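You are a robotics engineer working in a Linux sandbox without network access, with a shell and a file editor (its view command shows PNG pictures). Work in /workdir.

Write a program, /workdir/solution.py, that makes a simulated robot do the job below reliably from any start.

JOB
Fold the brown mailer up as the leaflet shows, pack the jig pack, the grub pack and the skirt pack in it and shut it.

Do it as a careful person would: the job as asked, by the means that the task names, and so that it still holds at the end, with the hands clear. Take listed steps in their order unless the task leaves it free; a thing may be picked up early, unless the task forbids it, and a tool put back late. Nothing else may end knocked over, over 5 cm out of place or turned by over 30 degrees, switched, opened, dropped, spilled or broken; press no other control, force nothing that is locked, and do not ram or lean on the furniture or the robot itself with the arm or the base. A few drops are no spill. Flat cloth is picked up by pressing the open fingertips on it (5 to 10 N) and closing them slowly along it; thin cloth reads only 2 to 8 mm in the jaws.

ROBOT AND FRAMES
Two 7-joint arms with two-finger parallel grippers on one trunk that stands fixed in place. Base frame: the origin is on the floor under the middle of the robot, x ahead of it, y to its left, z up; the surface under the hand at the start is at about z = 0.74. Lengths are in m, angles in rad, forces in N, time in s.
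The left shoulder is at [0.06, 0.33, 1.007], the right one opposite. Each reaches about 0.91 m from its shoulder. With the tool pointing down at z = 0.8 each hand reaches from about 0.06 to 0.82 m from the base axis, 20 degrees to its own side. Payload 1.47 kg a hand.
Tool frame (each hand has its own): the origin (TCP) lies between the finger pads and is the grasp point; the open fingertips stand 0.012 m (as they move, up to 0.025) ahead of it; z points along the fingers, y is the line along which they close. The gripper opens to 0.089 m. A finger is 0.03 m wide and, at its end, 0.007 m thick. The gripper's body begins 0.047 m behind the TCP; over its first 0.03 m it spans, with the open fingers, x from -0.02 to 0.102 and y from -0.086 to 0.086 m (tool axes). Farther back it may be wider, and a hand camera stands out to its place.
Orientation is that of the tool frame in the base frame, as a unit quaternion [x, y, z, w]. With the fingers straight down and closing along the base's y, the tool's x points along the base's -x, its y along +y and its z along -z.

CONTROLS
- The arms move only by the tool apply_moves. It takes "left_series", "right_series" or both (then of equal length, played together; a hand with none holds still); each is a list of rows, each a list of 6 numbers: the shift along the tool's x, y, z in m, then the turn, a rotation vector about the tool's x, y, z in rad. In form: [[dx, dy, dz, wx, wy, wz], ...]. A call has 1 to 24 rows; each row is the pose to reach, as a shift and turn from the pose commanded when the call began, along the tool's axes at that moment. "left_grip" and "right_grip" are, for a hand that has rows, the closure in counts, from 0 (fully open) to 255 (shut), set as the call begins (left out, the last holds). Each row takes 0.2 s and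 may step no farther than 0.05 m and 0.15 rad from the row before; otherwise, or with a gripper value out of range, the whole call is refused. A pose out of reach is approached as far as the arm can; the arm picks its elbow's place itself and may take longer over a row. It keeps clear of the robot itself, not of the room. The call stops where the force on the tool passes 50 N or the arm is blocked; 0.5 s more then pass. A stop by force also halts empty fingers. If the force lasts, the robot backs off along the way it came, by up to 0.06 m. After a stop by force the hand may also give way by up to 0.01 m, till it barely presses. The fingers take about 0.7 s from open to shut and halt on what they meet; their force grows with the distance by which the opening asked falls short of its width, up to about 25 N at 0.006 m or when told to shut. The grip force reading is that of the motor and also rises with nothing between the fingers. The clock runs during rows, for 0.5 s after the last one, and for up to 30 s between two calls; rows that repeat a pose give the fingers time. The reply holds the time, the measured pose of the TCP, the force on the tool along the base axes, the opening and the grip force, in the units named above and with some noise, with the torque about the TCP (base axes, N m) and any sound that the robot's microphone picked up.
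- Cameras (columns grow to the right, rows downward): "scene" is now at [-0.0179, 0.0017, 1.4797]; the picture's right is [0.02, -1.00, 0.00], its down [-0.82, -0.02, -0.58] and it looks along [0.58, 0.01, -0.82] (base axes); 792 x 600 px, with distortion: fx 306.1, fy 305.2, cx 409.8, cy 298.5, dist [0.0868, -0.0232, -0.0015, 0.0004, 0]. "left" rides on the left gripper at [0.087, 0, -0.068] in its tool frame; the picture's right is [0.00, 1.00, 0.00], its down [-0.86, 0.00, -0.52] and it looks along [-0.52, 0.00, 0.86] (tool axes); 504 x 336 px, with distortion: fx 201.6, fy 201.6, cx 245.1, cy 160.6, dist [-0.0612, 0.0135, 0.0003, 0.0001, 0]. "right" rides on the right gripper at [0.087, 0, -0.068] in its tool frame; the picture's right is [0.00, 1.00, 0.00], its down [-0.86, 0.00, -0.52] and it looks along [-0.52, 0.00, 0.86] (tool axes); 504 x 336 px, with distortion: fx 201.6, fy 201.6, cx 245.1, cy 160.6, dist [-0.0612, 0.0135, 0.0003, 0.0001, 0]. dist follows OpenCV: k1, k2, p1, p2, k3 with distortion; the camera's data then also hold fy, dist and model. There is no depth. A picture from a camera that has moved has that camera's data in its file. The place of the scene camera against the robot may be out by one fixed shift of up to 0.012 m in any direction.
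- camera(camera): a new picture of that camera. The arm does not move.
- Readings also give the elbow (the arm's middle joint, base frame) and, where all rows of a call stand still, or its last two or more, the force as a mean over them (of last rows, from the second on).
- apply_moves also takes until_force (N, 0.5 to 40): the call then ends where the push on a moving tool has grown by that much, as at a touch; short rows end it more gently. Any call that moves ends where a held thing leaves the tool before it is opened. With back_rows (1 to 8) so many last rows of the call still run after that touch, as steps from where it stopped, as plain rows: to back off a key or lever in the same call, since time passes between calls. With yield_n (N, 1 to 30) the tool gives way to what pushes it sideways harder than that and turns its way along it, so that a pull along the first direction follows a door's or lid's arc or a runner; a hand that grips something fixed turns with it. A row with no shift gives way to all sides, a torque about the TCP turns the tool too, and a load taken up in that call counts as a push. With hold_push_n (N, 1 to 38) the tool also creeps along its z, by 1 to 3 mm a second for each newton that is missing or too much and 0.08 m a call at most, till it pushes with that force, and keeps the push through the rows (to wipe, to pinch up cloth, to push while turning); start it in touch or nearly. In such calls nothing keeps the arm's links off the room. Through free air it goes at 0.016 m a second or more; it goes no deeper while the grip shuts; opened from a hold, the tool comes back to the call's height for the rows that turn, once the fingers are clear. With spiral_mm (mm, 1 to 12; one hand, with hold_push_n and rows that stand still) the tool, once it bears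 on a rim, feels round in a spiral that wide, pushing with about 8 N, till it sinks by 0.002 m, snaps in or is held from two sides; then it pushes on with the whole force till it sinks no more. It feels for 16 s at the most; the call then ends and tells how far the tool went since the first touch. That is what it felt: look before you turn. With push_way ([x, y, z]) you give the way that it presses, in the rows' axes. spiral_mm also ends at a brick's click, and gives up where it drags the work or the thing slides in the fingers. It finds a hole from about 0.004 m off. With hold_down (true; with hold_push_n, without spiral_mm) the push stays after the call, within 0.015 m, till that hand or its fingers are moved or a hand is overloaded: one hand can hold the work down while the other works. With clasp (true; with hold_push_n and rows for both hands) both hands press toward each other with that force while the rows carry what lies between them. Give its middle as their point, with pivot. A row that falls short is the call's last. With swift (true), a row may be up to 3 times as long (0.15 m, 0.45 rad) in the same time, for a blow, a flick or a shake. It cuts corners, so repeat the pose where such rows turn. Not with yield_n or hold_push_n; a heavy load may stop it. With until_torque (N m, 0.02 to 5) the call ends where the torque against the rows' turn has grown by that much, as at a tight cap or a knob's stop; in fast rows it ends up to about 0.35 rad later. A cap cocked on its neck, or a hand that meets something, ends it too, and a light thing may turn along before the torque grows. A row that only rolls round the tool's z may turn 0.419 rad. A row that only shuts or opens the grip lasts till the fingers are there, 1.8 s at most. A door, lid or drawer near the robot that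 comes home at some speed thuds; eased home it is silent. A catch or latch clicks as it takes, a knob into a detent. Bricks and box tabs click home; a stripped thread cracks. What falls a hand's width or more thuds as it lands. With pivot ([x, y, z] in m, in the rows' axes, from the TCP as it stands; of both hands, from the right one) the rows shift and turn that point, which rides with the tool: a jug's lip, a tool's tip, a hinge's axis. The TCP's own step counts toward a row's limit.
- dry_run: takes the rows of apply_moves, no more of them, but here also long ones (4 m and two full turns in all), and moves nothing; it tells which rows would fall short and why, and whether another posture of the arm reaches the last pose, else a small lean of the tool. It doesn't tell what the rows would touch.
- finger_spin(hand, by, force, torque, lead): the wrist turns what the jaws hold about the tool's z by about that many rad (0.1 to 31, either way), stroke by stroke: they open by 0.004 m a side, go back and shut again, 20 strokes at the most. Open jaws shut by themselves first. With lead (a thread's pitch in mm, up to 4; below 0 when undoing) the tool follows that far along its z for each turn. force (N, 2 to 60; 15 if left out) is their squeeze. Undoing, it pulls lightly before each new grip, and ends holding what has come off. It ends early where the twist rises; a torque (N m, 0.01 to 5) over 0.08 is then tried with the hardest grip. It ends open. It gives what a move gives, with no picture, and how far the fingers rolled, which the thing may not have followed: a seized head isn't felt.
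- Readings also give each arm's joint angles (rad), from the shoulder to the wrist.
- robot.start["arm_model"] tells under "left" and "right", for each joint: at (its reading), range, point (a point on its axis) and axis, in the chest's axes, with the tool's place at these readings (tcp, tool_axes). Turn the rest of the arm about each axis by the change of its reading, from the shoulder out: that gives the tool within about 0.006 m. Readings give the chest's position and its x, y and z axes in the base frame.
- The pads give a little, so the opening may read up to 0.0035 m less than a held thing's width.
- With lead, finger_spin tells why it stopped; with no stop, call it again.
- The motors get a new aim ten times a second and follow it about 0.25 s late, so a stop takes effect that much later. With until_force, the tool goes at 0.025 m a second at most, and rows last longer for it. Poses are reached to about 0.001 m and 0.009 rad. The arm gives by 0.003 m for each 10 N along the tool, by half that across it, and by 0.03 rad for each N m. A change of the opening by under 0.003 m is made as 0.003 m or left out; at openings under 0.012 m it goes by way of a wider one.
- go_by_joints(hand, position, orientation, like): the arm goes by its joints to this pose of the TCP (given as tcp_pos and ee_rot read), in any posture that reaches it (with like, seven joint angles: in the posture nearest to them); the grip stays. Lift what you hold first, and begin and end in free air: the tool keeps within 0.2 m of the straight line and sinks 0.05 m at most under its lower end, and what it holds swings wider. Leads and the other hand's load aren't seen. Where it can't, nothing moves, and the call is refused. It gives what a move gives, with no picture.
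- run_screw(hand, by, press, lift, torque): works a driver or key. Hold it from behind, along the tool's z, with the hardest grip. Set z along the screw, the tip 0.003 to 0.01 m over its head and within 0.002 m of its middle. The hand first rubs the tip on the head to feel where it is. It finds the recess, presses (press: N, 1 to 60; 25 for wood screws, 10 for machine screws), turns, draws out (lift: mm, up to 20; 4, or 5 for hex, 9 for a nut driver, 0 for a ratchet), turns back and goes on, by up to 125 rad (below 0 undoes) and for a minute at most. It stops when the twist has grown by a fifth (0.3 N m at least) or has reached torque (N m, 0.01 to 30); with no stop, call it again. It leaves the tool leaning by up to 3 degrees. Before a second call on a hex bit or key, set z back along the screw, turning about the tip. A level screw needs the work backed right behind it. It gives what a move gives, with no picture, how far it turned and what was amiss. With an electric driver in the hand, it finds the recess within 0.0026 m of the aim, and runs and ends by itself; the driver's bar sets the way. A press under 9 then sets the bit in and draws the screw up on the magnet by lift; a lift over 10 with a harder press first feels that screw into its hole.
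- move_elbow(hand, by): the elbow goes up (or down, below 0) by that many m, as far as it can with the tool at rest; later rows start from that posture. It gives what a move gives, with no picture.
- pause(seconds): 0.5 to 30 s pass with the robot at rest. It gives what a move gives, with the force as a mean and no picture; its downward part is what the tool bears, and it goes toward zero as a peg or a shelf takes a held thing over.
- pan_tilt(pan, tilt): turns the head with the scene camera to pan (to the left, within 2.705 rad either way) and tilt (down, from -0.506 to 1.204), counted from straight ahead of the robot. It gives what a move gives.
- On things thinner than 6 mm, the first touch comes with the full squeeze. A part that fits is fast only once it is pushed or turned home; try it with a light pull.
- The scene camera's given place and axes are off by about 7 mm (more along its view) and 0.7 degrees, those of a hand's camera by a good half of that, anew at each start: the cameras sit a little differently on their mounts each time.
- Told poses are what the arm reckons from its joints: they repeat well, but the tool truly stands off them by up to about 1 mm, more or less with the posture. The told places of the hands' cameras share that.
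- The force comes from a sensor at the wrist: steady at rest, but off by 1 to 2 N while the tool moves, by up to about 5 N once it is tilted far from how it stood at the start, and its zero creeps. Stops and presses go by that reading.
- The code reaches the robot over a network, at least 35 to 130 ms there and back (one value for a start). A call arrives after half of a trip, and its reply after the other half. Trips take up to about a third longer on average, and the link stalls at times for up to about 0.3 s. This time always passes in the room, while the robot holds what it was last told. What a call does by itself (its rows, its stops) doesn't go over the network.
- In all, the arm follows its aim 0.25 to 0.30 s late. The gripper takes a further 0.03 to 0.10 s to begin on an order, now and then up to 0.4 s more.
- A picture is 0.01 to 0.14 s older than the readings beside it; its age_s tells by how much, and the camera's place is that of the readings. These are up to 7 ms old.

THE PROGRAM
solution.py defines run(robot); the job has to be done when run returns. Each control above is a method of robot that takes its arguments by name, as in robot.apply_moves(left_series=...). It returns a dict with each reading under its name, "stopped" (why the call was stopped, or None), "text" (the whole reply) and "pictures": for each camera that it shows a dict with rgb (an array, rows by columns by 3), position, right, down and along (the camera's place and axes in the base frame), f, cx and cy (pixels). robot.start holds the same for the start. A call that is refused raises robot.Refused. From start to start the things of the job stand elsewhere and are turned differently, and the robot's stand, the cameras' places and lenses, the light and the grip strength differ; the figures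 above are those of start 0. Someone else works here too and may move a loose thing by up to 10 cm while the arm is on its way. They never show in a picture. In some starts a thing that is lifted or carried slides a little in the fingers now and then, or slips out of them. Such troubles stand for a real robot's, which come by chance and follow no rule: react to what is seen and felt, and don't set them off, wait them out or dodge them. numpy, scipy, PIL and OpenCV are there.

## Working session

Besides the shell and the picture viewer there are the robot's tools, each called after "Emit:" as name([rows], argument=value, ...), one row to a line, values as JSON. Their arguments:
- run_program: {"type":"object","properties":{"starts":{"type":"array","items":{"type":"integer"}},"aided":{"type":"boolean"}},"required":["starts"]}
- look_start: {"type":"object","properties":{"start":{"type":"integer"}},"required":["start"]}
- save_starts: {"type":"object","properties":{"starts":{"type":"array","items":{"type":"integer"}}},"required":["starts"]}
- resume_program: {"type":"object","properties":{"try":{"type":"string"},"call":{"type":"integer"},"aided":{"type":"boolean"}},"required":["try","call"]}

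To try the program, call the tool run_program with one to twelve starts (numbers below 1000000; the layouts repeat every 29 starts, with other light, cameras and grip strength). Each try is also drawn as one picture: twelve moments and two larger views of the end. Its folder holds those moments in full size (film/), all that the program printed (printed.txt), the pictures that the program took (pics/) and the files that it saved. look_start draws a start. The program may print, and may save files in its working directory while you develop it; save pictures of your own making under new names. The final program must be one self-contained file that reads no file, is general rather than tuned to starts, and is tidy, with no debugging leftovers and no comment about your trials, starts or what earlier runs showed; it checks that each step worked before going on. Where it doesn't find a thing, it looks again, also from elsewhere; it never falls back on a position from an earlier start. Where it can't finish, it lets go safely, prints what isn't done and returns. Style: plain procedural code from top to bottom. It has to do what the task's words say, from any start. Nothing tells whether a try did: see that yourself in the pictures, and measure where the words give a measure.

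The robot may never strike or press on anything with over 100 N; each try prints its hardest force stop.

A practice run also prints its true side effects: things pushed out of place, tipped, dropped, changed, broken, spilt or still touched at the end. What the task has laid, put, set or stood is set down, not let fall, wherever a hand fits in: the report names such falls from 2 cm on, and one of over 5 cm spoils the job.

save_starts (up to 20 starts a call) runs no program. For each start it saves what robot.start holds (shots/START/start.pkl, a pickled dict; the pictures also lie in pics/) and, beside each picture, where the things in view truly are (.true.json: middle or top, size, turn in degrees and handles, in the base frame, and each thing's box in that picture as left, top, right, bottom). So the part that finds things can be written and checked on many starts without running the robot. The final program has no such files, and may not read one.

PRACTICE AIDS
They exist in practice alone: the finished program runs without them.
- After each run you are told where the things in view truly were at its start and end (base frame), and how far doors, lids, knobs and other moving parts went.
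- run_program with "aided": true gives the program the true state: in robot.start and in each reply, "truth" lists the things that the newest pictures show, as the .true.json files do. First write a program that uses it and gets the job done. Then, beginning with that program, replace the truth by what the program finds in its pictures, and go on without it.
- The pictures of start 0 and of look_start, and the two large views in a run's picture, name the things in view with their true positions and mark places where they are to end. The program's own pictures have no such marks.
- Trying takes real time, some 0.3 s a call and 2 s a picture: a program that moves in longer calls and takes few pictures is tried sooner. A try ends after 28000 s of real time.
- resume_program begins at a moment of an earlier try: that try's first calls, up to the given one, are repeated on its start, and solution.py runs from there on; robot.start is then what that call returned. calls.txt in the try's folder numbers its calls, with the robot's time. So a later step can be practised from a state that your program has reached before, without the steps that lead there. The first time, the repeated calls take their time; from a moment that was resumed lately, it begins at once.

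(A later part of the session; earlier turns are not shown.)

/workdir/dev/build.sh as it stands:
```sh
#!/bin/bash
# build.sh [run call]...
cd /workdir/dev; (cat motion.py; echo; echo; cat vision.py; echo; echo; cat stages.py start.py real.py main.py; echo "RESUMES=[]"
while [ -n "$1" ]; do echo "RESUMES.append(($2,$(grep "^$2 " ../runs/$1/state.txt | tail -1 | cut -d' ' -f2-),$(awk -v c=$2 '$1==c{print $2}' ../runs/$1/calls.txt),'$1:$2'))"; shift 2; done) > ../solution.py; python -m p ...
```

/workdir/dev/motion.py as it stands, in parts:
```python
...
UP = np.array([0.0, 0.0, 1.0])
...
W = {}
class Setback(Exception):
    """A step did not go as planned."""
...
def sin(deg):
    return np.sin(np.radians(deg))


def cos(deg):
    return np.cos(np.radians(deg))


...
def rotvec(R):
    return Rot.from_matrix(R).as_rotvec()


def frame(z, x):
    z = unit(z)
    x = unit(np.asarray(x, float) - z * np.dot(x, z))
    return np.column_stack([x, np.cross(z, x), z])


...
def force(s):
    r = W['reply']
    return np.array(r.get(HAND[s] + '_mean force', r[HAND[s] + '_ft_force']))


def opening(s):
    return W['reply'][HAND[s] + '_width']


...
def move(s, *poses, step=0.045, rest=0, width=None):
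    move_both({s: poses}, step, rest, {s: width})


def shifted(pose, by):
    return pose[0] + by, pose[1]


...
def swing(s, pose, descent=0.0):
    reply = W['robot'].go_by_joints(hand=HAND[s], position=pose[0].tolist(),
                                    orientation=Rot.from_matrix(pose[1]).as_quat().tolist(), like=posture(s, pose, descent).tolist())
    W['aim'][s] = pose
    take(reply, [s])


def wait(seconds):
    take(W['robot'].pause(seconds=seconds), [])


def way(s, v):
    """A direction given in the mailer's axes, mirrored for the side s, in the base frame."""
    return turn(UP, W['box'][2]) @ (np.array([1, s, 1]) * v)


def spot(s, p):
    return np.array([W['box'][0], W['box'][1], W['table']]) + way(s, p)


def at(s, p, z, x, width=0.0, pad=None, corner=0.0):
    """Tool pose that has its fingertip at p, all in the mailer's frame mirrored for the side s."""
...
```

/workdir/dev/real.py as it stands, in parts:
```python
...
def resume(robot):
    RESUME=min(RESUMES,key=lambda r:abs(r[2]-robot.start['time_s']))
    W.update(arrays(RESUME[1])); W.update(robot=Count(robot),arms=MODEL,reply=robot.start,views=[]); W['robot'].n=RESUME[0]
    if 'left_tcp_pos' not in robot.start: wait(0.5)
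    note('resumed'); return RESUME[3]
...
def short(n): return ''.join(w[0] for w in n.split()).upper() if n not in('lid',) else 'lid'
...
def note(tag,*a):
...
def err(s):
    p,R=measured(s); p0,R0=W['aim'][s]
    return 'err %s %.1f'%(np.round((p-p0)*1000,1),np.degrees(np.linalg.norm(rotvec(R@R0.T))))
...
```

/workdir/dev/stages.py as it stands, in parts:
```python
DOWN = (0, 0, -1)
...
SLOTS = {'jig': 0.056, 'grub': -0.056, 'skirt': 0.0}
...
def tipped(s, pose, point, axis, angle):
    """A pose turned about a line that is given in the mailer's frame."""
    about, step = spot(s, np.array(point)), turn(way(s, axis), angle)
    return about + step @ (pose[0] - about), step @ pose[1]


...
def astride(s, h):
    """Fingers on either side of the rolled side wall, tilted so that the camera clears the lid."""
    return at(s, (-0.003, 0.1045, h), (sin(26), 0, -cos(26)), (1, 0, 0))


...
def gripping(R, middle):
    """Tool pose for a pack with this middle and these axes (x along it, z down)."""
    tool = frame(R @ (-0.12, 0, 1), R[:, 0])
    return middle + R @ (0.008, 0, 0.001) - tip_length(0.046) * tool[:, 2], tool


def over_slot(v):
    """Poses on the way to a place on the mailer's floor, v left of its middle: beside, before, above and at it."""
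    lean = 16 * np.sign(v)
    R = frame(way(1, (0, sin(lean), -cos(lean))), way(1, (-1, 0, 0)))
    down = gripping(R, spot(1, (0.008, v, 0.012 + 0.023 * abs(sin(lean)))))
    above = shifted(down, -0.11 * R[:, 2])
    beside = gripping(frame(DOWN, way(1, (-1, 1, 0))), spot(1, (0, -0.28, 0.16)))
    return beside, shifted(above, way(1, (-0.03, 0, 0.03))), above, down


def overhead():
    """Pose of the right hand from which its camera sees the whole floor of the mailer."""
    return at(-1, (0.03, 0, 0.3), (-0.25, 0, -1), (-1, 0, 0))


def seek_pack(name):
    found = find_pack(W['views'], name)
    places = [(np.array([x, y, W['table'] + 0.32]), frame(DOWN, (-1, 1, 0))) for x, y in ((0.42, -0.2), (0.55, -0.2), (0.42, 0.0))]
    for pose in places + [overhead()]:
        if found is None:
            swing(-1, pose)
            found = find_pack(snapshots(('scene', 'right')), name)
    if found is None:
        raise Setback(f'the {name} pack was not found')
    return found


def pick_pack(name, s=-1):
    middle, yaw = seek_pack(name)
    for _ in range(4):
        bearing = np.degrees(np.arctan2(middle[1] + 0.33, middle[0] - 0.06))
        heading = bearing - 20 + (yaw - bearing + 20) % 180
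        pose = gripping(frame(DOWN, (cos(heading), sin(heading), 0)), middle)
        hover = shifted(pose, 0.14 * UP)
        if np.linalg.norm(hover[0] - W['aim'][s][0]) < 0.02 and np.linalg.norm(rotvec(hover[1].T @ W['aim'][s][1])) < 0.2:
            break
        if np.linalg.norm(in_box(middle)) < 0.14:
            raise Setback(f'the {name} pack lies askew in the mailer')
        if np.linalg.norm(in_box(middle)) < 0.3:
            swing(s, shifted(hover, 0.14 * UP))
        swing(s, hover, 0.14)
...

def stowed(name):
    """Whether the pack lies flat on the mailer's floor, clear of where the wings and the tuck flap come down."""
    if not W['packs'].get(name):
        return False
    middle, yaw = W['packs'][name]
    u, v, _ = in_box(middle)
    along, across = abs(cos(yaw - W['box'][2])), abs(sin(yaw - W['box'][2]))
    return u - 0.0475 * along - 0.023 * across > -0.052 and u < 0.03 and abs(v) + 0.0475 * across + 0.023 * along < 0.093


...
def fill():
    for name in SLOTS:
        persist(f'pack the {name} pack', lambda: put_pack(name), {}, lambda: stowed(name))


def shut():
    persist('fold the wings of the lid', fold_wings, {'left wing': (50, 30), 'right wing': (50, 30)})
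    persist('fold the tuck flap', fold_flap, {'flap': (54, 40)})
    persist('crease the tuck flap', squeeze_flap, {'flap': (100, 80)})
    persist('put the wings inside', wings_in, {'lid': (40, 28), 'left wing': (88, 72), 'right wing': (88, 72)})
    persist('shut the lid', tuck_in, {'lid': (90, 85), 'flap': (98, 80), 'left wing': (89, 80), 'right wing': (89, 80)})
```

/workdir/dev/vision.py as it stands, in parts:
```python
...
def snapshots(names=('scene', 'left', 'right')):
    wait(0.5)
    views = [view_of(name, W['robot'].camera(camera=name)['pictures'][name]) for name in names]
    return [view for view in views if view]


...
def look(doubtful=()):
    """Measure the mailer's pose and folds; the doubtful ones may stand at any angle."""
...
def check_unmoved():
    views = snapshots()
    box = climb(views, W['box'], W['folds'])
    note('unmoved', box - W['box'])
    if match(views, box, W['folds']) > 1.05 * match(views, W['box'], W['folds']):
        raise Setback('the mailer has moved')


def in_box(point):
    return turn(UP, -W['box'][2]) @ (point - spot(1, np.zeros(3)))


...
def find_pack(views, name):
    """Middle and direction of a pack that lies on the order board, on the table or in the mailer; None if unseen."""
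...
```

```bash
cd /workdir/runs; ls -d 05*; for d in 05*; do ls -l --time-style=full-iso $d/log.txt; cut -c1-220 $d/log.txt; done
```

```text
050_start2
051_start0
-rw-r--r-- 1 agent agent 1282 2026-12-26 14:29:20.961631405 +0000 050_start2/log.txt
480.3 #327 resumed elbowL[0.06 0.38 1.3 ] elbowR[ 0.13 -0.12  1.21]
481.9 #331 wider [-0.4  2.5 -0.8] [ 1.4 -0.6  3.3] err [-0.3  0.4 -0.1] 0.2 0.0137 bro(0.459,0.23,0.742,28,0) jig(0.603,-0.318,0.76,94,0) gru(0.523,-0.327,0.76,97,0) ski(0.444,-0.337,0.76,100,0) RIW=108 ROW=90 RFE=90 RWT
483.4 #332 closed [-0.6  3.7 -0.6] [ 1.5 -1.   3.5] err [-0.2  0.7 -0.1] 0.3 0.0112 bro(0.46,0.23,0.742,28,0)
485.0 #333 press [-2.2  2.6  6.4] [ 2.  -1.4  3.4] err [0.9 1.3 4.7] 0.6 0.0112 bro(0.46,0.23,0.741,28,0)
486.2 #335 wiggle (0, 0.002, 0) [-1.4  5.   3.9] [ 1.8 -1.6  3.7] err [-0.2  2.8  4.4] 0.7 0.0112 
487.4 #336 wiggle (0, -0.002, 0) [-0.6  2.1  4.8] [ 1.9 -1.6  3.7] err [ 1.9 -0.5  4. ] 0.5 0.0112 
488.6 #337 wiggle (0.003, 0, 0) [-4.   1.3  5.9] [ 2.  -1.   3.6] err [-0.4  0.7  3.6] 0.4 0.0112 
489.8 #338 wiggle (-0.003, 0, 0) [0.9 4.7 3.6] [ 1.7 -2.3  4. ] err [2.1 1.9 3.7] 0.2 0.0112 bro(0.459,0.229,0.741,28,0)
491.3 #339 up [-0.7  1.5 -3.8] [1.3 0.  3.4] err [-0.  -0.3 -1.2] 0.3 0.0112 bro(0.458,0.228,0.745,28,2) lid=1
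494.8 #342 lid free [-0.3  1.5 -1.1] [ 1.  -0.1  0.3] err [-0.2  0.1 -0.2] 0.1 0.0112 
496.6 #346 press [-1.7  1.2  5.2] [1.  0.  0.2] err [0.7 1.2 3.8] 0.4 0.0112 bro(0.459,0.23,0.741,28,0) RIW=109
real 1028 s
-rw-r--r-- 1 agent agent 1344 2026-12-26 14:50:34.781302263 +0000 051_start0/log.txt
464.7 #292 resumed elbowL[0.08 0.33 1.3 ] elbowR[ 0.12 -0.3   1.3 ]
465.8 #296 fit 692 598 0.006 bro(0.458,0.149,0.741,0,0) jig(0.478,-0.304,0.76,-36,0) gru(0.521,-0.237,0.76,-33,0) ski(0.565,-0.17,0.76,-30,0) RLW=1 RWT=82 LWT=81 ROW=90 RIW=98 RBE=90 RFE=90 LOW=90 LIW=98 LBE=90
465.8 #296 seen [1.7, 0.3, 0.1] LBE 79/90 LWT 72/81 
476.0 #303 pack seen [ 0.4785 -0.3046  0.76  ] 143.6 ord(0.521,-0.237,0.746,-33,0) BW=90
479.9 #305 pack gripped 0.046 [-0.41 -0.3   0.51] jig(0.477,-0.305,0.76,-36,0)
486.1 #308 pack over 0.046 [-0.3 -0.6 -0.1] jig(-0.021,0.026,0.153,0,16) FW=90
487.4 #312 unmoved [0. 0. 0.] 
491.3 #313 pack down 0.046 [-0.28 -0.42 -0.3 ] jig(0.008,0.056,0.018,0,16) elbowR[ 0.29 -0.22  1.16]
   NOTE #316 right hand out of reach, approached as far as the arm can : row 5 (row 5: the arm is stretched; short by 0.004 m and 0.017 rad)
496.9 #316 TROUBLE right hand out of reach, approached as far as the arm can: row 5 (row 5: the arm is stretched; short by 0.004 m and 0.017 rad) jig(0.008,0.058,0.011,0,0)
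508.6 #324 fit 691 608 0.007 elbowR[ 0.12 -0.3   1.3 ]
508.6 #324 seen [1.9, 0.5, 0.2] LWT 69/81 
508.6 #324 NOT DONE pack the jig pack 
508.6 #324 TROUBLE the jig pack lies askew in the mailer 
514.0 #331 fit 696 618 0.006 
514.0 #331 seen [1.9, 0.4, 0.2] LWT 67/81 
514.0 #331 NOT DONE pack the jig pack 
real 1180 s
```

```bash
cd /workdir/runs; head -2 050_start2/log.txt | cut -c200-500; ls 050_start2/pics/*.png 050_start2/film | tr '\n' ' '; python - <<'E'
import cv2,numpy as np,glob
fs=sorted(glob.glob('050_start2/pics/*_right.png'))[-3:]+sorted(glob.glob('050_start2/pics/*_left.png'))[-2:]
ims=[cv2.resize(cv2.imread(f),None,fx=1.5,fy=1.5,interpolation=cv2.INTER_CUBIC) for f in fs]
ims=[np.clip(255*(i/255.)**0.6,0,255).astype(np.uint8) for i in ims]
cv2.imwrite('/tmp/s.png',np.vstack([np.hstack([ims[0],ims[2]]),np.hstack(ims[3:])]))
E
```

```text
108 ROW=90 RFE=90 RWT=69 RBE=90 FW=84 BW=91 LBE=84 LFE=90
050_start2/pics/372_right.png 050_start2/pics/373_left.png 050_start2/pics/374_scene.png 050_start2/pics/378_right.png 050_start2/pics/387_right.png 050_start2/pics/388_left.png 050_start2/pics/389_scene.png  050_start2/film: 00_0s.png 01_22s.png 02_49s.png 03_77s.png 04_100s.png 05_129s.png 06_165s.png 07_208s.png 08_265s.png 09_361s.png 10_445s.png 11_497s.png 
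```

View /tmp/s.png

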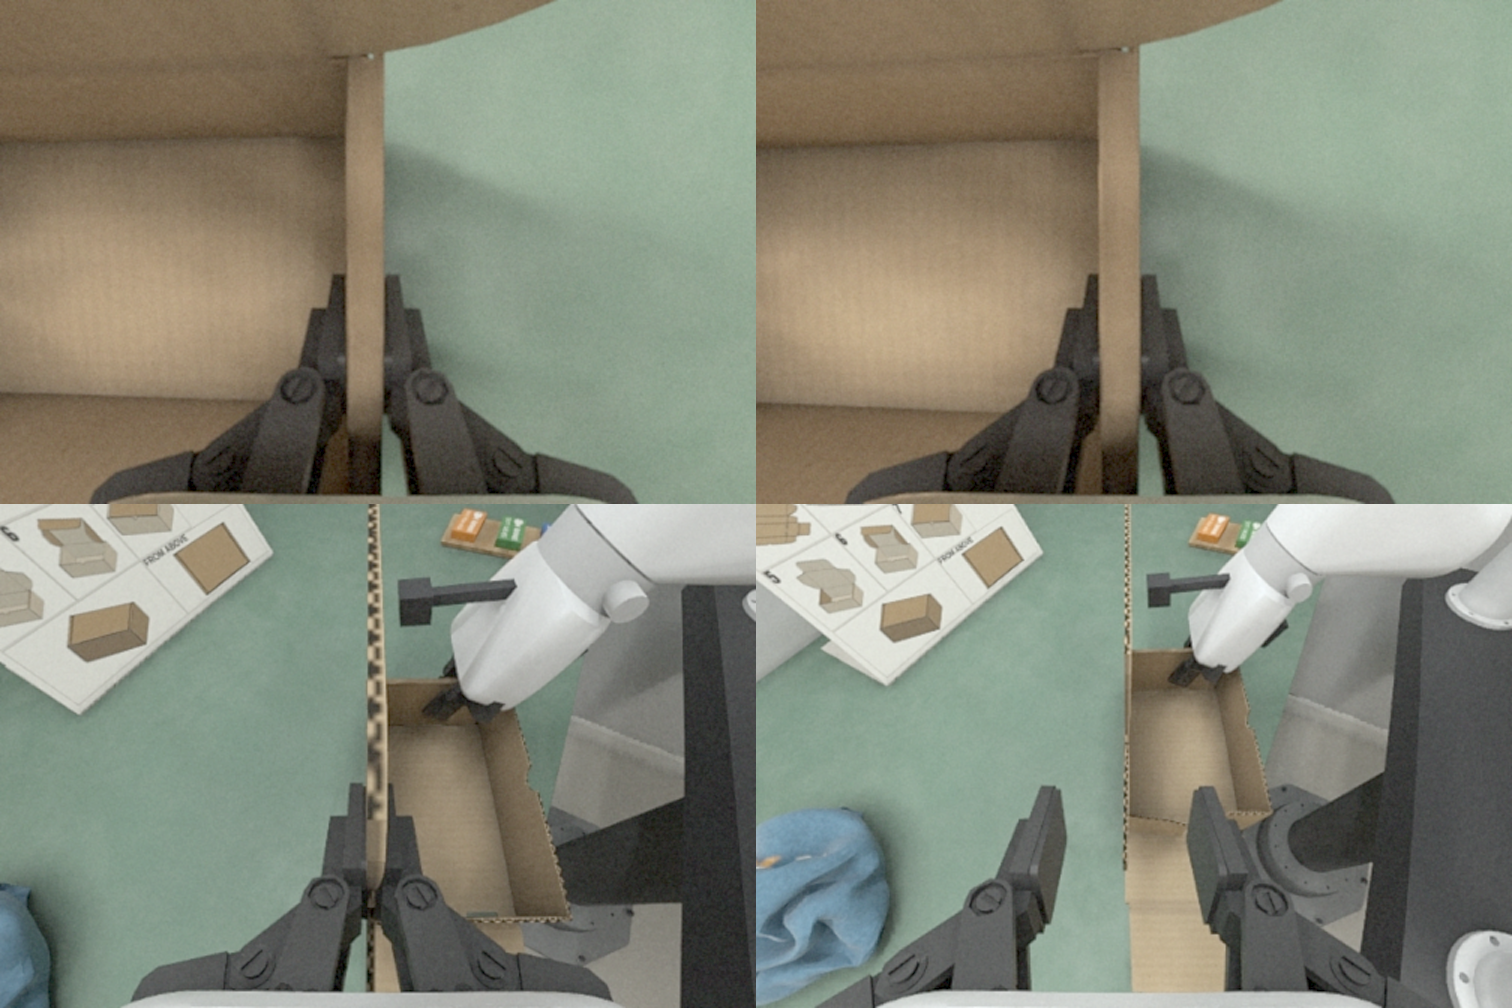

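```bash
cd /workdir/dev; python - <<'E'
s=open('stages.py').read()
a=s.index('def over_slot('); b=s.index('def stowed(')
s=s[:a]+'''def over_slot(v):
    """Poses on the way to a place on the mailer's floor, v left of its middle: before, above and at it."""
    lean = 16 * np.sign(v)
    R = frame(way(1, (0, sin(lean), -cos(lean))), way(1, (-1, 0, 0)))
    down = gripping(R, spot(1, (0.008, v, 0.012 + 0.023 * abs(sin(lean)))))
    above = shifted(down, -0.11 * R[:, 2])
    return shifted(above, way(1, (-0.03, 0, 0.03))), above, down


def beside():
    return gripping(frame(DOWN, way(1, (-1, 1, 0))), spot(1, (0, -0.28, 0.16)))


def look_inside():
    """Bring the right hand's camera over the floor of the mailer and note where the packs lie."""
    move(-1, at(1, (-0.04, -0.055, 0.19), (0, 0.27, -1), (0, 1, 0)))
    views = snapshots(('right',))
    W['packs'] = {name: find_pack(views, name) for name in SLOTS}
    note('packs', {k: v and (in_box(v[0]).round(3).tolist(), round(v[1])) for k, v in W['packs'].items()})
    move(-1, beside())


def seek_pack(name):
    found = find_pack(W['views'], name)
    for x, y in ((0.42, -0.2), (0.55, -0.2), (0.42, 0.0)):
        if found is None:
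            swing(-1, (np.array([x, y, W['table'] + 0.32]), frame(DOWN, (-1, 1, 0))))
            found = find_pack(snapshots(('scene', 'right')), name)
    return found


def pick_pack(name, s=-1):
    """Pick a pack up across its width; False if it is not to be seen outside the mailer."""
    for _ in range(5):
        found = seek_pack(name)
        if found is None or np.all(np.abs(in_box(found[0])[:2]) < (0.07, 0.11)):
            return False
        middle, yaw = found
        note('pack seen', middle, round(yaw, 1))
        bearing = np.degrees(np.arctan2(middle[1] + 0.33, middle[0] - 0.06))
        heading = bearing - 20 + (yaw - bearing + 20) % 180
        pose = gripping(frame(DOWN, (cos(heading), sin(heading), 0)), middle)
        hover = shifted(pose, 0.14 * UP)
        if np.linalg.norm(hover[0] - W['aim'][s][0]) < 0.02 and np.linalg.norm(rotvec(hover[1].T @ W['aim'][s][1])) < 0.2:
            break
        if np.linalg.norm(in_box(middle)) < 0.3:
            swing(s, shifted(hover, 0.14 * UP))
        swing(s, hover, 0.14)
        W['views'] = snapshots(('right',))
    else:
        raise Setback(f'the {name} pack does not stay in one place')
    move(s, hover, shifted(pose, 0.03 * UP), pose, rest=1, width=0.066)
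    move(s, pose, width=0.04, rest=3)
    note('pack gripped', opening(s), force(s))
    W['carrying'] = pose
    check_pack()
    move(s, shifted(pose, 0.04 * UP), hover, step=0.03)
    return True


def check_pack(s=-1):
    if not 0.043 < opening(s) < 0.05:
        W['carrying'] = None
        raise Setback('no pack is between the fingers')


def lay_pack(v, s=-1):
    before, above, down = over_slot(v)
    move(s, before, step=0.04)
    note('pack over', opening(s), force(s))
    check_pack()
    check_unmoved()
    near = shifted(down, 0.18 * (above[0] - down[0]))
    move(s, above, near, down, step=0.015, rest=2)
    note('pack down', opening(s), force(s))
    move(s, down, width=0.051, rest=2)
    W['carrying'] = None
    move(s, near, above, before, step=0.025)


def put_pack(name):
    in_hand = W['carrying'] or pick_pack(name)
    swing(-1, beside())
    if in_hand:
        lay_pack(SLOTS[name])
    look_inside()


'''+s[b:]
open('stages.py','w').write(s)
E
cat > main.py <<'E'
def main(robot):
    which=resume(robot)
    if 'start2' in which:
        s=-1
        def nn(*a): note(*a, force(s), force(-s), err(s), opening(s))
        move(s, astride(s, 0.017), step=0.004, rest=2); nn('press')
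        move(s, astride(s, 0.017), width=0, rest=3); nn('squeeze')
        move(s, astride(s, 0.013), step=0.004, rest=2); nn('press')
        move(s, astride(s, 0.013), width=0.0098, rest=3); nn('ease')
        move(s, astride(s, 0.013), rest=3); nn('again')
    else:
        look(); fill(); shut()
E
./build.sh 049_start2 327 049_start0 292
```

```text
(no output)
```

Emit:
resume_program(try="049_start2", call=327, aided=true)

```text
start 2: the program ran to its end; ended at 488 s after 5 calls; force stops 0; side effects: lure box lid is still touched; lure box flap is still touched; lure box left dust is still touched; lure box right side is still touched; lure box right roll is still touched; lure box right inner is still touched; picture: runs/052_start2/film.png
truly, at the start (base frame, m): brown mailer middle [0.571, 0.018, 0.741], turned -54.0 degrees; jig pack middle [0.603, -0.318, 0.76], turned 94.0 degrees; brown mailer inside top [0.574, 0.02, 0.743], turned -54.0 degrees; grub pack middle [0.523, -0.327, 0.76], turned 97.0 degrees; skirt pack middle [0.444, -0.337, 0.76], turned 100.0 degrees; brown mailer left outer wall middle [0.486, 0.135, 0.741], turned to 0.0 degrees (shut 90.0, open 0.0); brown mailer left wall top middle [0.462, 0.168, 0.741], turned to 0.0 degrees (shut 90.0, open 0.0); brown mailer left front ear middle [0.409, 0.067, 0.741], turned to -0.0 degrees (shut 90.0, open 0.0); brown mailer left back ear middle [0.574, 0.187, 0.741], turned to 0.0 degrees (shut 90.0, open 0.0); brown mailer left inner wall middle [0.439, 0.199, 0.741], turned to 0.0 degrees (shut 90.0, open 0.0); brown mailer front wall middle [0.488, -0.042, 0.741], turned to 0.0 degrees (shut 90.0, open 0.0); brown mailer back wall middle [0.654, 0.079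, 0.741], turned to -0.0 degrees (shut 90.0, open 0.0); brown mailer left lid wing middle [0.664, 0.239, 0.741], turned to 0.0 degrees (shut 90.0, open 0.0); brown mailer lid middle [0.736, 0.138, 0.741], turned to 0.0 degrees (shut 90.0, open 0.0); brown mailer right outer wall middle [0.656, -0.099, 0.741], turned to 0.0 degrees (shut 90.0, open 0.0); brown mailer right front ear middle [0.568, -0.151, 0.741], turned to -0.0 degrees (shut 90.0, open 0.0)
truly, at the end (base frame, m): brown mailer middle [0.461, 0.23, 0.741], turned -62.0 degrees; jig pack middle [0.603, -0.318, 0.76], turned 94.0 degrees; brown mailer inside top [0.464, 0.232, 0.743], turned -62.0 degrees; grub pack middle [0.523, -0.327, 0.76], turned 97.0 degrees; skirt pack middle [0.444, -0.337, 0.76], turned 100.0 degrees; brown mailer right inner wall middle [0.508, 0.141, 0.781], turned to 109.2 degrees (shut 90.0, open 0.0); brown mailer right outer wall middle [0.512, 0.135, 0.778], turned to 89.9 degrees (shut 90.0, open 0.0); brown mailer right wall top middle [0.51, 0.138, 0.816], turned to 69.3 degrees (shut 90.0, open 0.0); brown mailer left lid wing middle [0.458, 0.37, 0.88], turned to -0.5 degrees (shut 90.0, open 0.0); brown mailer tuck flap middle [0.515, 0.259, 0.977], turned to -0.2 degrees (shut 90.0, open 0.0); brown mailer lid middle [0.517, 0.26, 0.879], turned to 0.2 degrees (shut 90.0, open 0.0); brown mailer front wall middle [0.399, 0.197, 0.778], turned to 84.1 degrees (shut 90.0, open 0.0); brown mailer right lid wing middle [0.575, 0.15, 0.88], turned to 0.9 degrees (shut 90.0, open 0.0); brown mailer back wall middle [0.519, 0.262, 0.778], turned to 91.1 degrees (shut 90.0, open 0.0); brown mailer left back ear middle [0.441, 0.343, 0.776], turned to 84.1 degrees (shut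 90.0, open 0.0); brown mailer left front ear middle [0.376, 0.304, 0.78], turned to 90.3 degrees (shut 90.0, open 0.0)
truly, parts that move: brown mailer left outer wall turns from 90 (shut) to 0 (open) degrees: 0 at the start, 0 to 0 on the way, 0 at the end; brown mailer left wall top turns from 90 (shut) to 0 (open) degrees: 0 at the start, 0 to 0 on the way, 0 at the end; brown mailer left front ear turns from 90 (shut) to 0 (open) degrees: -0 at the start, -0 to 90.3 on the way, 90.3 at the end; brown mailer left back ear turns from 90 (shut) to 0 (open) degrees: 0 at the start, 0 to 84.2 on the way, 84.1 at the end; brown mailer left inner wall turns from 90 (shut) to 0 (open) degrees: 0 at the start, 0 to 0 on the way, 0 at the end; brown mailer front wall turns from 90 (shut) to 0 (open) degrees: 0 at the start, 0 to 84.1 on the way, 84.1 at the end; brown mailer back wall turns from 90 (shut) to 0 (open) degrees: -0 at the start, -0 to 91.1 on the way, 91.1 at the end; brown mailer left lid wing turns from 90 (shut) to 0 (open) degrees: 0 at the start, -0.5 to 0 on the way, -0.5 at the end
```

```bash
cd /workdir/runs; cut -c1-320 052*/log.txt
```

```text
480.3 #327 resumed elbowL[0.06 0.38 1.3 ] elbowR[ 0.13 -0.12  1.21]
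481.9 #328 press [-1.9  1.4  4.7] [ 1.6 -0.4  3.4] err [-0.1  0.9  3.4] 0.3 0.0104 bro(0.46,0.231,0.741,28,0) jig(0.603,-0.318,0.76,94,0) gru(0.523,-0.327,0.76,97,0) ski(0.444,-0.337,0.76,100,0) RIW=110 ROW=90 RWT=69 FW=84 BW=91 LBE=84 LFE=90
483.6 #329 squeeze [-1.2  1.8  4.7] [ 1.5 -0.7  3.5] err [0.1 0.7 3.3] 0.3 0.0097 bro(0.46,0.231,0.742,28,0)
484.9 #330 press [-2.9 -0.2 10.4] [ 2.4 -0.2  2.9] err [1.  0.9 7.2] 0.4 0.0097 bro(0.461,0.231,0.741,28,0)
486.7 #331 ease [-1.3  2.3  0.8] [ 1.9 -0.3  3.4] err [0.7 1.4 7.6] 0.5 0.0112 bro(0.46,0.231,0.741,28,0)
488.1 #332 again [-1.9  3.4 -0.2] [ 2.1 -0.7  3.4] err [1.  1.2 7.6] 0.5 0.0108 bro(0.461,0.23,0.741,28,0)
real 30 s
```

```bash
cd /workdir/dev; cat > main.py <<'E'
def main(robot):
    which=resume(robot)
    if 'start2' in which:
        s=-1
        def nn(*a): note(*a, force(s), err(s), opening(s), W['reply']['right_grasp_force'], [(short(k),TRUE[k]['now']) for k in ('right wall top','right inner wall','right outer wall','right front ear','right back ear','front wall','back wall') if k in FRESH])
        wait(0.5); nn('start')
        move(s, astride(s, 0.028), width=0, rest=3); nn('squeeze')
        move(s, astride(s, 0.018), step=0.004, rest=2); nn('press')
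        for lean in (2,4,0,-2,-4,0):
            move(s, tipped(s,astride(s,0.018),(0,0.1045,0.075),(s,0,0),lean), rest=2); nn('lean',lean)
        move(s, astride(s, 0.028), step=0.004, rest=2); nn('up')
        move(s, astride(s, 0.028), width=0.03, rest=2); nn('open')
        move(s, astride(s, 0.021), step=0.004, rest=2); nn('low')
        move(s, astride(s, 0.021), width=0, rest=3); nn('squeeze')
        move(s, astride(s, 0.021), width=0.0105, rest=3); nn('closed')
        move(s, astride(s, 0.014), step=0.004, rest=2); nn('press')
    else:
        look(); fill(); shut()
E
./build.sh 049_start2 327 049_start0 292
```

```text
(no output)
```

Emit:
resume_program(try="049_start2", call=327, aided=true)

```text
start 2: the program ran to its end; ended at 500 s after 15 calls; force stops 0; side effects: lure box lid is still touched; lure box flap is still touched; lure box left dust is still touched; lure box right side is still touched; lure box right roll is still touched; lure box right inner is still touched; picture: runs/053_start2/film.png
truly, at the start (base frame, m): brown mailer middle [0.571, 0.018, 0.741], turned -54.0 degrees; jig pack middle [0.603, -0.318, 0.76], turned 94.0 degrees; brown mailer inside top [0.574, 0.02, 0.743], turned -54.0 degrees; grub pack middle [0.523, -0.327, 0.76], turned 97.0 degrees; skirt pack middle [0.444, -0.337, 0.76], turned 100.0 degrees; brown mailer left outer wall middle [0.486, 0.135, 0.741], turned to 0.0 degrees (shut 90.0, open 0.0); brown mailer left wall top middle [0.462, 0.168, 0.741], turned to 0.0 degrees (shut 90.0, open 0.0); brown mailer left front ear middle [0.409, 0.067, 0.741], turned to -0.0 degrees (shut 90.0, open 0.0); brown mailer left back ear middle [0.574, 0.187, 0.741], turned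 to 0.0 degrees (shut 90.0, open 0.0); brown mailer left inner wall middle [0.439, 0.199, 0.741], turned to 0.0 degrees (shut 90.0, open 0.0); brown mailer front wall middle [0.488, -0.042, 0.741], turned to 0.0 degrees (shut 90.0, open 0.0); brown mailer back wall middle [0.654, 0.079, 0.741], turned to -0.0 degrees (shut 90.0, open 0.0); brown mailer left lid wing middle [0.664, 0.239, 0.741], turned to 0.0 degrees (shut 90.0, open 0.0); brown mailer lid middle [0.736, 0.138, 0.741], turned to 0.0 degrees (shut 90.0, open 0.0); brown mailer right outer wall middle [0.656, -0.099, 0.741], turned to 0.0 degrees (shut 90.0, open 0.0); brown mailer right front ear middle [0.568, -0.151, 0.741], turned to -0.0 degrees (shut 90.0, open 0.0)
truly, at the end (base frame, m): brown mailer middle [0.46, 0.23, 0.741], turned -62.0 degrees; jig pack middle [0.603, -0.318, 0.76], turned 94.0 degrees; brown mailer inside top [0.463, 0.232, 0.743], turned -62.0 degrees; grub pack middle [0.523, -0.327, 0.76], turned 97.0 degrees; skirt pack middle [0.444, -0.337, 0.76], turned 100.0 degrees; brown mailer right inner wall middle [0.508, 0.14, 0.78], turned to 100.1 degrees (shut 90.0, open 0.0); brown mailer right outer wall middle [0.511, 0.135, 0.778], turned to 89.8 degrees (shut 90.0, open 0.0); brown mailer right wall top middle [0.509, 0.138, 0.815], turned to 80.2 degrees (shut 90.0, open 0.0); brown mailer left lid wing middle [0.458, 0.37, 0.88], turned to -0.5 degrees (shut 90.0, open 0.0); brown mailer tuck flap middle [0.514, 0.259, 0.977], turned to -0.2 degrees (shut 90.0, open 0.0); brown mailer lid middle [0.516, 0.26, 0.879], turned to 0.3 degrees (shut 90.0, open 0.0); brown mailer front wall middle [0.4, 0.199, 0.778], turned to 87.7 degrees (shut 90.0, open 0.0);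 brown mailer right lid wing middle [0.574, 0.15, 0.88], turned to 0.9 degrees (shut 90.0, open 0.0); brown mailer back wall middle [0.518, 0.261, 0.778], turned to 91.0 degrees (shut 90.0, open 0.0); brown mailer left back ear middle [0.441, 0.343, 0.776], turned to 84.1 degrees (shut 90.0, open 0.0); brown mailer left front ear middle [0.377, 0.305, 0.778], turned to 90.3 degrees (shut 90.0, open 0.0)
truly, parts that move: brown mailer left outer wall turns from 90 (shut) to 0 (open) degrees: 0 at the start, 0 to 0 on the way, 0 at the end; brown mailer left wall top turns from 90 (shut) to 0 (open) degrees: 0 at the start, 0 to 0 on the way, 0 at the end; brown mailer left front ear turns from 90 (shut) to 0 (open) degrees: -0 at the start, -0 to 90.3 on the way, 90.3 at the end; brown mailer left back ear turns from 90 (shut) to 0 (open) degrees: 0 at the start, 0 to 84.2 on the way, 84.1 at the end; brown mailer left inner wall turns from 90 (shut) to 0 (open) degrees: 0 at the start, 0 to 0 on the way, 0 at the end; brown mailer front wall turns from 90 (shut) to 0 (open) degrees: 0 at the start, 0 to 87.7 on the way, 87.7 at the end; brown mailer back wall turns from 90 (shut) to 0 (open) degrees: -0 at the start, -0 to 91.1 on the way, 91 at the end; brown mailer left lid wing turns from 90 (shut) to 0 (open) degrees: 0 at the start, -0.5 to 0 on the way, -0.5 at the end
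```

```bash
cd /workdir/runs; cut -c1-250 053*/log.txt
```

```text
480.3 #327 resumed elbowL[0.06 0.38 1.3 ] elbowR[ 0.13 -0.12  1.21]
481.4 #328 start [-0.8  2.4 -0.8] err [-0.5  0.5 -0.2] 0.3 0.0104 0.2 [('RWT', 69.2), ('RIW', 109.8), ('ROW', 89.9), ('FW', 84.1), ('BW', 91.1)] bro(0.46,0.23,0.742,28,0) jig(0.603,-0.318,0.76,94,0) gru(0.523,-0.327,0.76,97,0) ski(0.444,-0.337,0.76,1
482.9 #329 squeeze [-1.4  2.  -0.5] err [ 0.2  0.5 -0.4] 0.3 0.0091 25.1 [('RWT', 69.4), ('RIW', 110.6), ('ROW', 90.0), ('FW', 84.1), ('BW', 91.1)] 
484.5 #330 press [-4.4 -1.5 12.7] err [0.8 0.8 9.6] 0.5 0.0097 25.2 [('RWT', 69.4), ('RIW', 110.7), ('ROW', 90.0), ('FW', 84.1), ('BW', 91.1)] bro(0.46,0.231,0.741,28,0) RIW=111
485.7 #331 lean 2 [-4.7 -1.2 11.9] err [0.1 2.2 9.5] 1.2 0.0097 24.5 [('RWT', 69.7), ('RIW', 110.3), ('ROW', 90.0), ('FW', 84.1), ('BW', 91.1)] 
486.9 #332 lean 4 [-4.4  0.9 10.5] err [0.  3.8 9.2] 2.1 0.0101 25.3 [('RWT', 71.0), ('RIW', 109.1), ('ROW', 90.3), ('FW', 84.1), ('BW', 91.1)] bro(0.461,0.231,0.741,28,0) RIW=109 RWT=71
488.1 #333 lean 0 [-3.7 -1.5 12.7] err [1.3 1.2 9.1] 0.5 0.0097 24.8 [('RWT', 71.2), ('RIW', 108.9), ('ROW', 90.0), ('FW', 84.1), ('BW', 91.0)] 
489.2 #334 lean -2 [-4.1 -2.3 13. ] err [ 2.  -0.1  9. ] 1.1 0.0097 25.2 [('RWT', 71.1), ('RIW', 108.9), ('ROW', 89.9), ('FW', 84.1), ('BW', 91.1)] bro(0.461,0.231,0.742,28,0)
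490.4 #335 lean -4 [-4.  -2.6 13. ] err [ 2.7 -1.3  8.8] 1.8 0.0108 25.2 [('RWT', 71.1), ('RIW', 108.9), ('ROW', 89.9), ('FW', 84.1), ('BW', 91.1)] 
491.6 #336 lean 0 [-4.1 -1.5 12.3] err [1.4 1.5 8.7] 0.5 0.0097 24.8 [('RWT', 73.8), ('RIW', 106.3), ('ROW', 89.9), ('FW', 84.1), ('BW', 91.1)] bro(0.461,0.231,0.741,28,0) RIW=106 RWT=74
493.1 #337 up [-0.8  2.2 -0.6] err [-0.3  0.3 -0.8] 0.4 0.0097 24.9 [('RWT', 73.9), ('RIW', 106.2), ('ROW', 89.9), ('FW', 84.1), ('BW', 91.0)] bro(0.46,0.23,0.742,28,0)
494.5 #338 open [-0.4  1.5 -0.6] err [-0.1 -0.   0. ] 0.2 0.0304 0.1 [('RWT', 75.6), ('RIW', 103.7), ('ROW', 89.8), ('FW', 84.1), ('BW', 91.0)] bro(0.459,0.23,0.741,28,0) RIW=104 RWT=76
495.9 #339 low [-0.2  1.7 -0.3] err [-0.3 -0.1  0.3] 0.2 0.0304 0.1 [('RWT', 75.9), ('RIW', 103.4), ('ROW', 89.8), ('FW', 84.1), ('BW', 91.0)] bro(0.459,0.231,0.742,28,0)
497.6 #340 squeeze [-0.5  2.  -0.5] err [-0.7  0.2  0.3] 0.1 0.0097 24.5 [('RWT', 76.6), ('RIW', 103.6), ('ROW', 89.8), ('FW', 84.1), ('BW', 91.0)] bro(0.459,0.23,0.742,28,0) RWT=77
499.0 #341 closed [-0.4  1.9 -0.9] err [-0.7  0.3  0.4] 0.2 0.0097 1.0 [('RWT', 77.3), ('RIW', 102.9), ('ROW', 89.8), ('FW', 84.1), ('BW', 91.0)] 
   NOTE #342 heard : click, click
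500.4 #342 press [-2.5  0.9  7.5] err [0.7 0.9 5.8] 0.5 0.0097 1.3 [('RWT', 80.2), ('RIW', 100.1), ('ROW', 89.8), ('FW', 87.7), ('BW', 91.0)] bro(0.46,0.23,0.741,28,0) RIW=100 RWT=80 FW=88
real 74 s
```

```bash
cd /workdir/dev; wc -l *.py; cat build.sh; cat motion.py
```

```text
    21 exp.py
    69 h.py
    68 h_old.py
    17 kin.py
   118 lib0.py
    18 main.py
   214 motion.py
    83 real.py
    84 real_old.py
     7 sheet.py
   246 sim.py
   738 stages.py
   213 stages_old.py
   481 stages_v2.py
    34 start.py
    33 vh.py
    16 vis.py
   290 vision.py
  2750 total
#!/bin/bash
# build.sh [run call]...
cd /workdir/dev; (cat motion.py; echo; echo; cat vision.py; echo; echo; cat stages.py start.py real.py main.py; echo "RESUMES=[]"
while [ -n "$1" ]; do echo "RESUMES.append(($2,$(grep "^$2 " ../runs/$1/state.txt | tail -1 | cut -d' ' -f2-),$(awk -v c=$2 '$1==c{print $2}' ../runs/$1/calls.txt),'$1:$2'))"; shift 2; done) > ../solution.py; python -m py_compile ../solution.py
import re

import cv2
import numpy as np
from scipy.spatial.transform import Rotation as Rot

UP = np.array([0.0, 0.0, 1.0])
HAND = {1: 'left', -1: 'right'}
WIDTHS = [0, .0024, .0056, .0095, .0156, .0257, .0367, .0467, .0576, .0677, .0789, .0888]
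COUNTS = [255, 250, 240, 230, 210, 180, 150, 120, 90, 60, 30, 0]

W = {}


class Setback(Exception):
    """A step did not go as planned."""


def unit(v):
    v = np.asarray(v, float)
    return v / np.linalg.norm(v)


def sin(deg):
    return np.sin(np.radians(deg))


def cos(deg):
    return np.cos(np.radians(deg))


def turn(axis, deg):
    return Rot.from_rotvec(unit(axis) * np.radians(deg)).as_matrix()


def rotvec(R):
    return Rot.from_matrix(R).as_rotvec()


def frame(z, x):
    z = unit(z)
    x = unit(np.asarray(x, float) - z * np.dot(x, z))
    return np.column_stack([x, np.cross(z, x), z])


def tip_length(width):
    """How far the fingertips stand ahead of the TCP at this opening."""
    return np.sqrt(0.055 ** 2 - (width / 2 - 0.009) ** 2) - 0.0299


def measured(s):
    r = W['reply']
    return np.array(r[HAND[s] + '_tcp_pos']), Rot.from_quat(r[HAND[s] + '_ee_rot']).as_matrix()


def force(s):
    r = W['reply']
    return np.array(r.get(HAND[s] + '_mean force', r[HAND[s] + '_ft_force']))


def opening(s):
    return W['reply'][HAND[s] + '_width']


def arm_pose(s, q):
    arm = W['arms'][HAND[s]]
    R, t, points, axes = np.eye(3), np.zeros(3), [], []
    for axis, point, angle in zip(arm['axis'], np.array(arm['point']), q - arm['at']):
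        points.append(R @ point + t + W['chest'])
        axes.append(R @ unit(axis))
        step = turn(axis, np.degrees(angle))
        t, R = t + R @ (point - step @ point), R @ step
    return R @ arm['tcp'] + t + W['chest'], R @ np.array(arm['tool_axes']).T, np.array(points), np.array(axes)


def solve(s, pose, q, elbow=None):
    """Joint angles near q that reach a pose, with the elbow at this y if given, and by how much they miss it."""
    for _ in range(100):
        at, axes_at, points, axes = arm_pose(s, q)
        error = np.r_[pose[0] - at, 0.3 * rotvec(pose[1] @ axes_at.T), elbow - points[3, 1] if elbow else 0]
        if np.linalg.norm(error) < 3e-4:
            break
        sideways = np.cross(axes, points[3] - points)[:, 1] * (np.arange(7) < 3) * bool(elbow)
        J = np.vstack([np.cross(axes, at - points).T, 0.3 * axes.T, sideways])
        dq = J.T @ np.linalg.solve(J @ J.T + 1e-4 * np.eye(7), error)
        q = q + dq * min(1, 0.3 / np.abs(dq).max())
    return q, np.linalg.norm(error)


def posture(s, pose, descent=0.0):
    """Joint angles for a pose that keep the elbow inside the right shoulder, where a wall may be, also on the way down."""
    arm, options, limit = W['arms'][HAND[s]], [], -0.337 if descent else -0.305
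    wrist = pose[0] - 0.247 * pose[1][:, 2] - W['chest'] - arm['point'][0]
    for twist, elbow in ((0, None), (0.6, -0.29), (-0.6, -0.29), (1.2, -0.26), (-1.2, -0.26)):
        q = np.array([-s * np.arctan2(wrist[1], wrist[0]) - twist, -0.3 if twist > 0 else 0.3, twist, 1.9, 0, 1.0, 0])
        left_over = arm_pose(s, q)[1].T @ pose[1]
        q[6] = -s * np.arctan2(left_over[1, 0], left_over[0, 0])
        q = lower = (solve(s, pose, q, elbow)[0] + np.pi) % (2 * np.pi) - np.pi
        cost = 0.0
        for depth in np.arange(0, descent + 0.01, 0.035):
            lower, miss = solve(s, shifted(pose, -depth * UP), lower)
            margin = ((lower - np.array(arm['range']).T) * [[1], [-1]]).min()
            cost = max(cost, 10 * max(miss - 0.001, 0) + max(limit - arm_pose(s, lower)[2][3, 1], 0) + 0.1 * max(0.2 - margin, 0))
        options.append((cost + 0.001 * abs(q[2]), len(options), q))
        if options[0][0] < 0.0005:
            break
    return min(options)[2]


def take(reply, hands):
    """Keep a reply; returns the row at which something slid out of the fingers, if it did."""
    W['reply'] = reply
    W['heard'] = W.get('heard', '') + str(reply.get('heard', ''))
    why = reply['stopped'] or next((f'{key}: {reply[key]}' for key in reply if 'out of reach' in key), None)
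    if why is None:
        return None
    for s in hands:
        W['aim'][s] = measured(s)
    if 'held thing left' not in why:
        raise Setback(why)
    return int(re.search(r'row (\d+)', why).group(1))


def split(s, R):
    """An orientation as a tilt from straight down and a heading that keeps the wrist off its stop."""
    axis = np.cross(-UP, R[:, 2])
    tilt = axis * np.arccos(np.clip(-R[2, 2], -1, 1)) / max(np.linalg.norm(axis), 1e-9)
    x = Rot.from_rotvec(-tilt).apply(R[:, 0])
    stop = np.radians(165 if s == 1 else 225)
    return np.r_[tilt, stop - (stop - np.arctan2(x[1], x[0])) % (2 * np.pi)]


def joined(parts):
    return Rot.from_rotvec(parts[:3]).as_matrix() @ frame(-UP, (np.cos(parts[3]), np.sin(parts[3]), 0))


def rows_through(s, poses, step):
    rows, (p0, R0) = [], W['aim'][s]
    for p, R in poses:
        a, b = split(s, R0), split(s, R)
        n = int(max(1, np.ceil(np.linalg.norm(p - p0) / step)))
        while True:
            Rs = [joined(a + (b - a) * k / n) for k in range(n + 1)]
            if all(np.linalg.norm(rotvec(A.T @ B)) < 0.145 for A, B in zip(Rs, Rs[1:])):
                break
            n += 1
        rows += [(p0 + (p - p0) * k / n, Rs[k]) for k in range(1, n + 1)]
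        p0, R0 = p, R
    return rows


def move_both(paths, step=0.045, rest=0, widths={}):
    rows = {s: rows_through(s, poses, step) for s, poses in paths.items()}
    n = max(map(len, rows.values())) + rest
    rows = {s: r + r[-1:] * (n - len(r)) for s, r in rows.items()}
    for i in range(0, n, 24):
        call = {}
        for s in rows:
            p0, R0 = W['aim'][s]
            call[HAND[s] + '_series'] = [np.r_[R0.T @ (p - p0), rotvec(R0.T @ R)].tolist() for p, R in rows[s][i:i + 24]]
            if widths.get(s) is not None:
                call[HAND[s] + '_grip'] = int(round(np.interp(widths[s], WIDTHS, COUNTS)))
        reply = W['robot'].apply_moves(**call)
        W['aim'].update({s: r[i:i + 24][-1] for s, r in rows.items()})
        row = take(reply, rows)
        if row:
            return move_both({s: r[i + row - 1:] for s, r in rows.items()}, step, 0, widths)


def move(s, *poses, step=0.045, rest=0, width=None):
    move_both({s: poses}, step, rest, {s: width})


def shifted(pose, by):
    return pose[0] + by, pose[1]


def shift(s, by, **how):
    move(s, shifted(W['aim'][s], by), **how)


def swing(s, pose, descent=0.0):
    reply = W['robot'].go_by_joints(hand=HAND[s], position=pose[0].tolist(),
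                                    orientation=Rot.from_matrix(pose[1]).as_quat().tolist(), like=posture(s, pose, descent).tolist())
    W['aim'][s] = pose
    take(reply, [s])


def wait(seconds):
    take(W['robot'].pause(seconds=seconds), [])


def way(s, v):
    """A direction given in the mailer's axes, mirrored for the side s, in the base frame."""
    return turn(UP, W['box'][2]) @ (np.array([1, s, 1]) * v)


def spot(s, p):
    return np.array([W['box'][0], W['box'][1], W['table']]) + way(s, p)


def at(s, p, z, x, width=0.0, pad=None, corner=0.0):
    """Tool pose that has its fingertip at p, all in the mailer's frame mirrored for the side s."""
    R = frame(way(s, z), way(s, x))
    tcp = spot(s, p) - tip_length(width) * R[:, 2] - corner * R[:, 0]
    if pad is not None:
        tcp -= width / 2 * R[:, 1] * np.sign(R[:, 1] @ way(s, pad))
    return tcp, R


def tip_in_box(s, width=0.0, corner=0.0):
    p, R = measured(s)
    tip = p + tip_length(width) * R[:, 2] + corner * R[:, 0]
    return np.array([1, s, 1]) * (turn(UP, -W['box'][2]) @ (tip - spot(s, np.zeros(3))))
```

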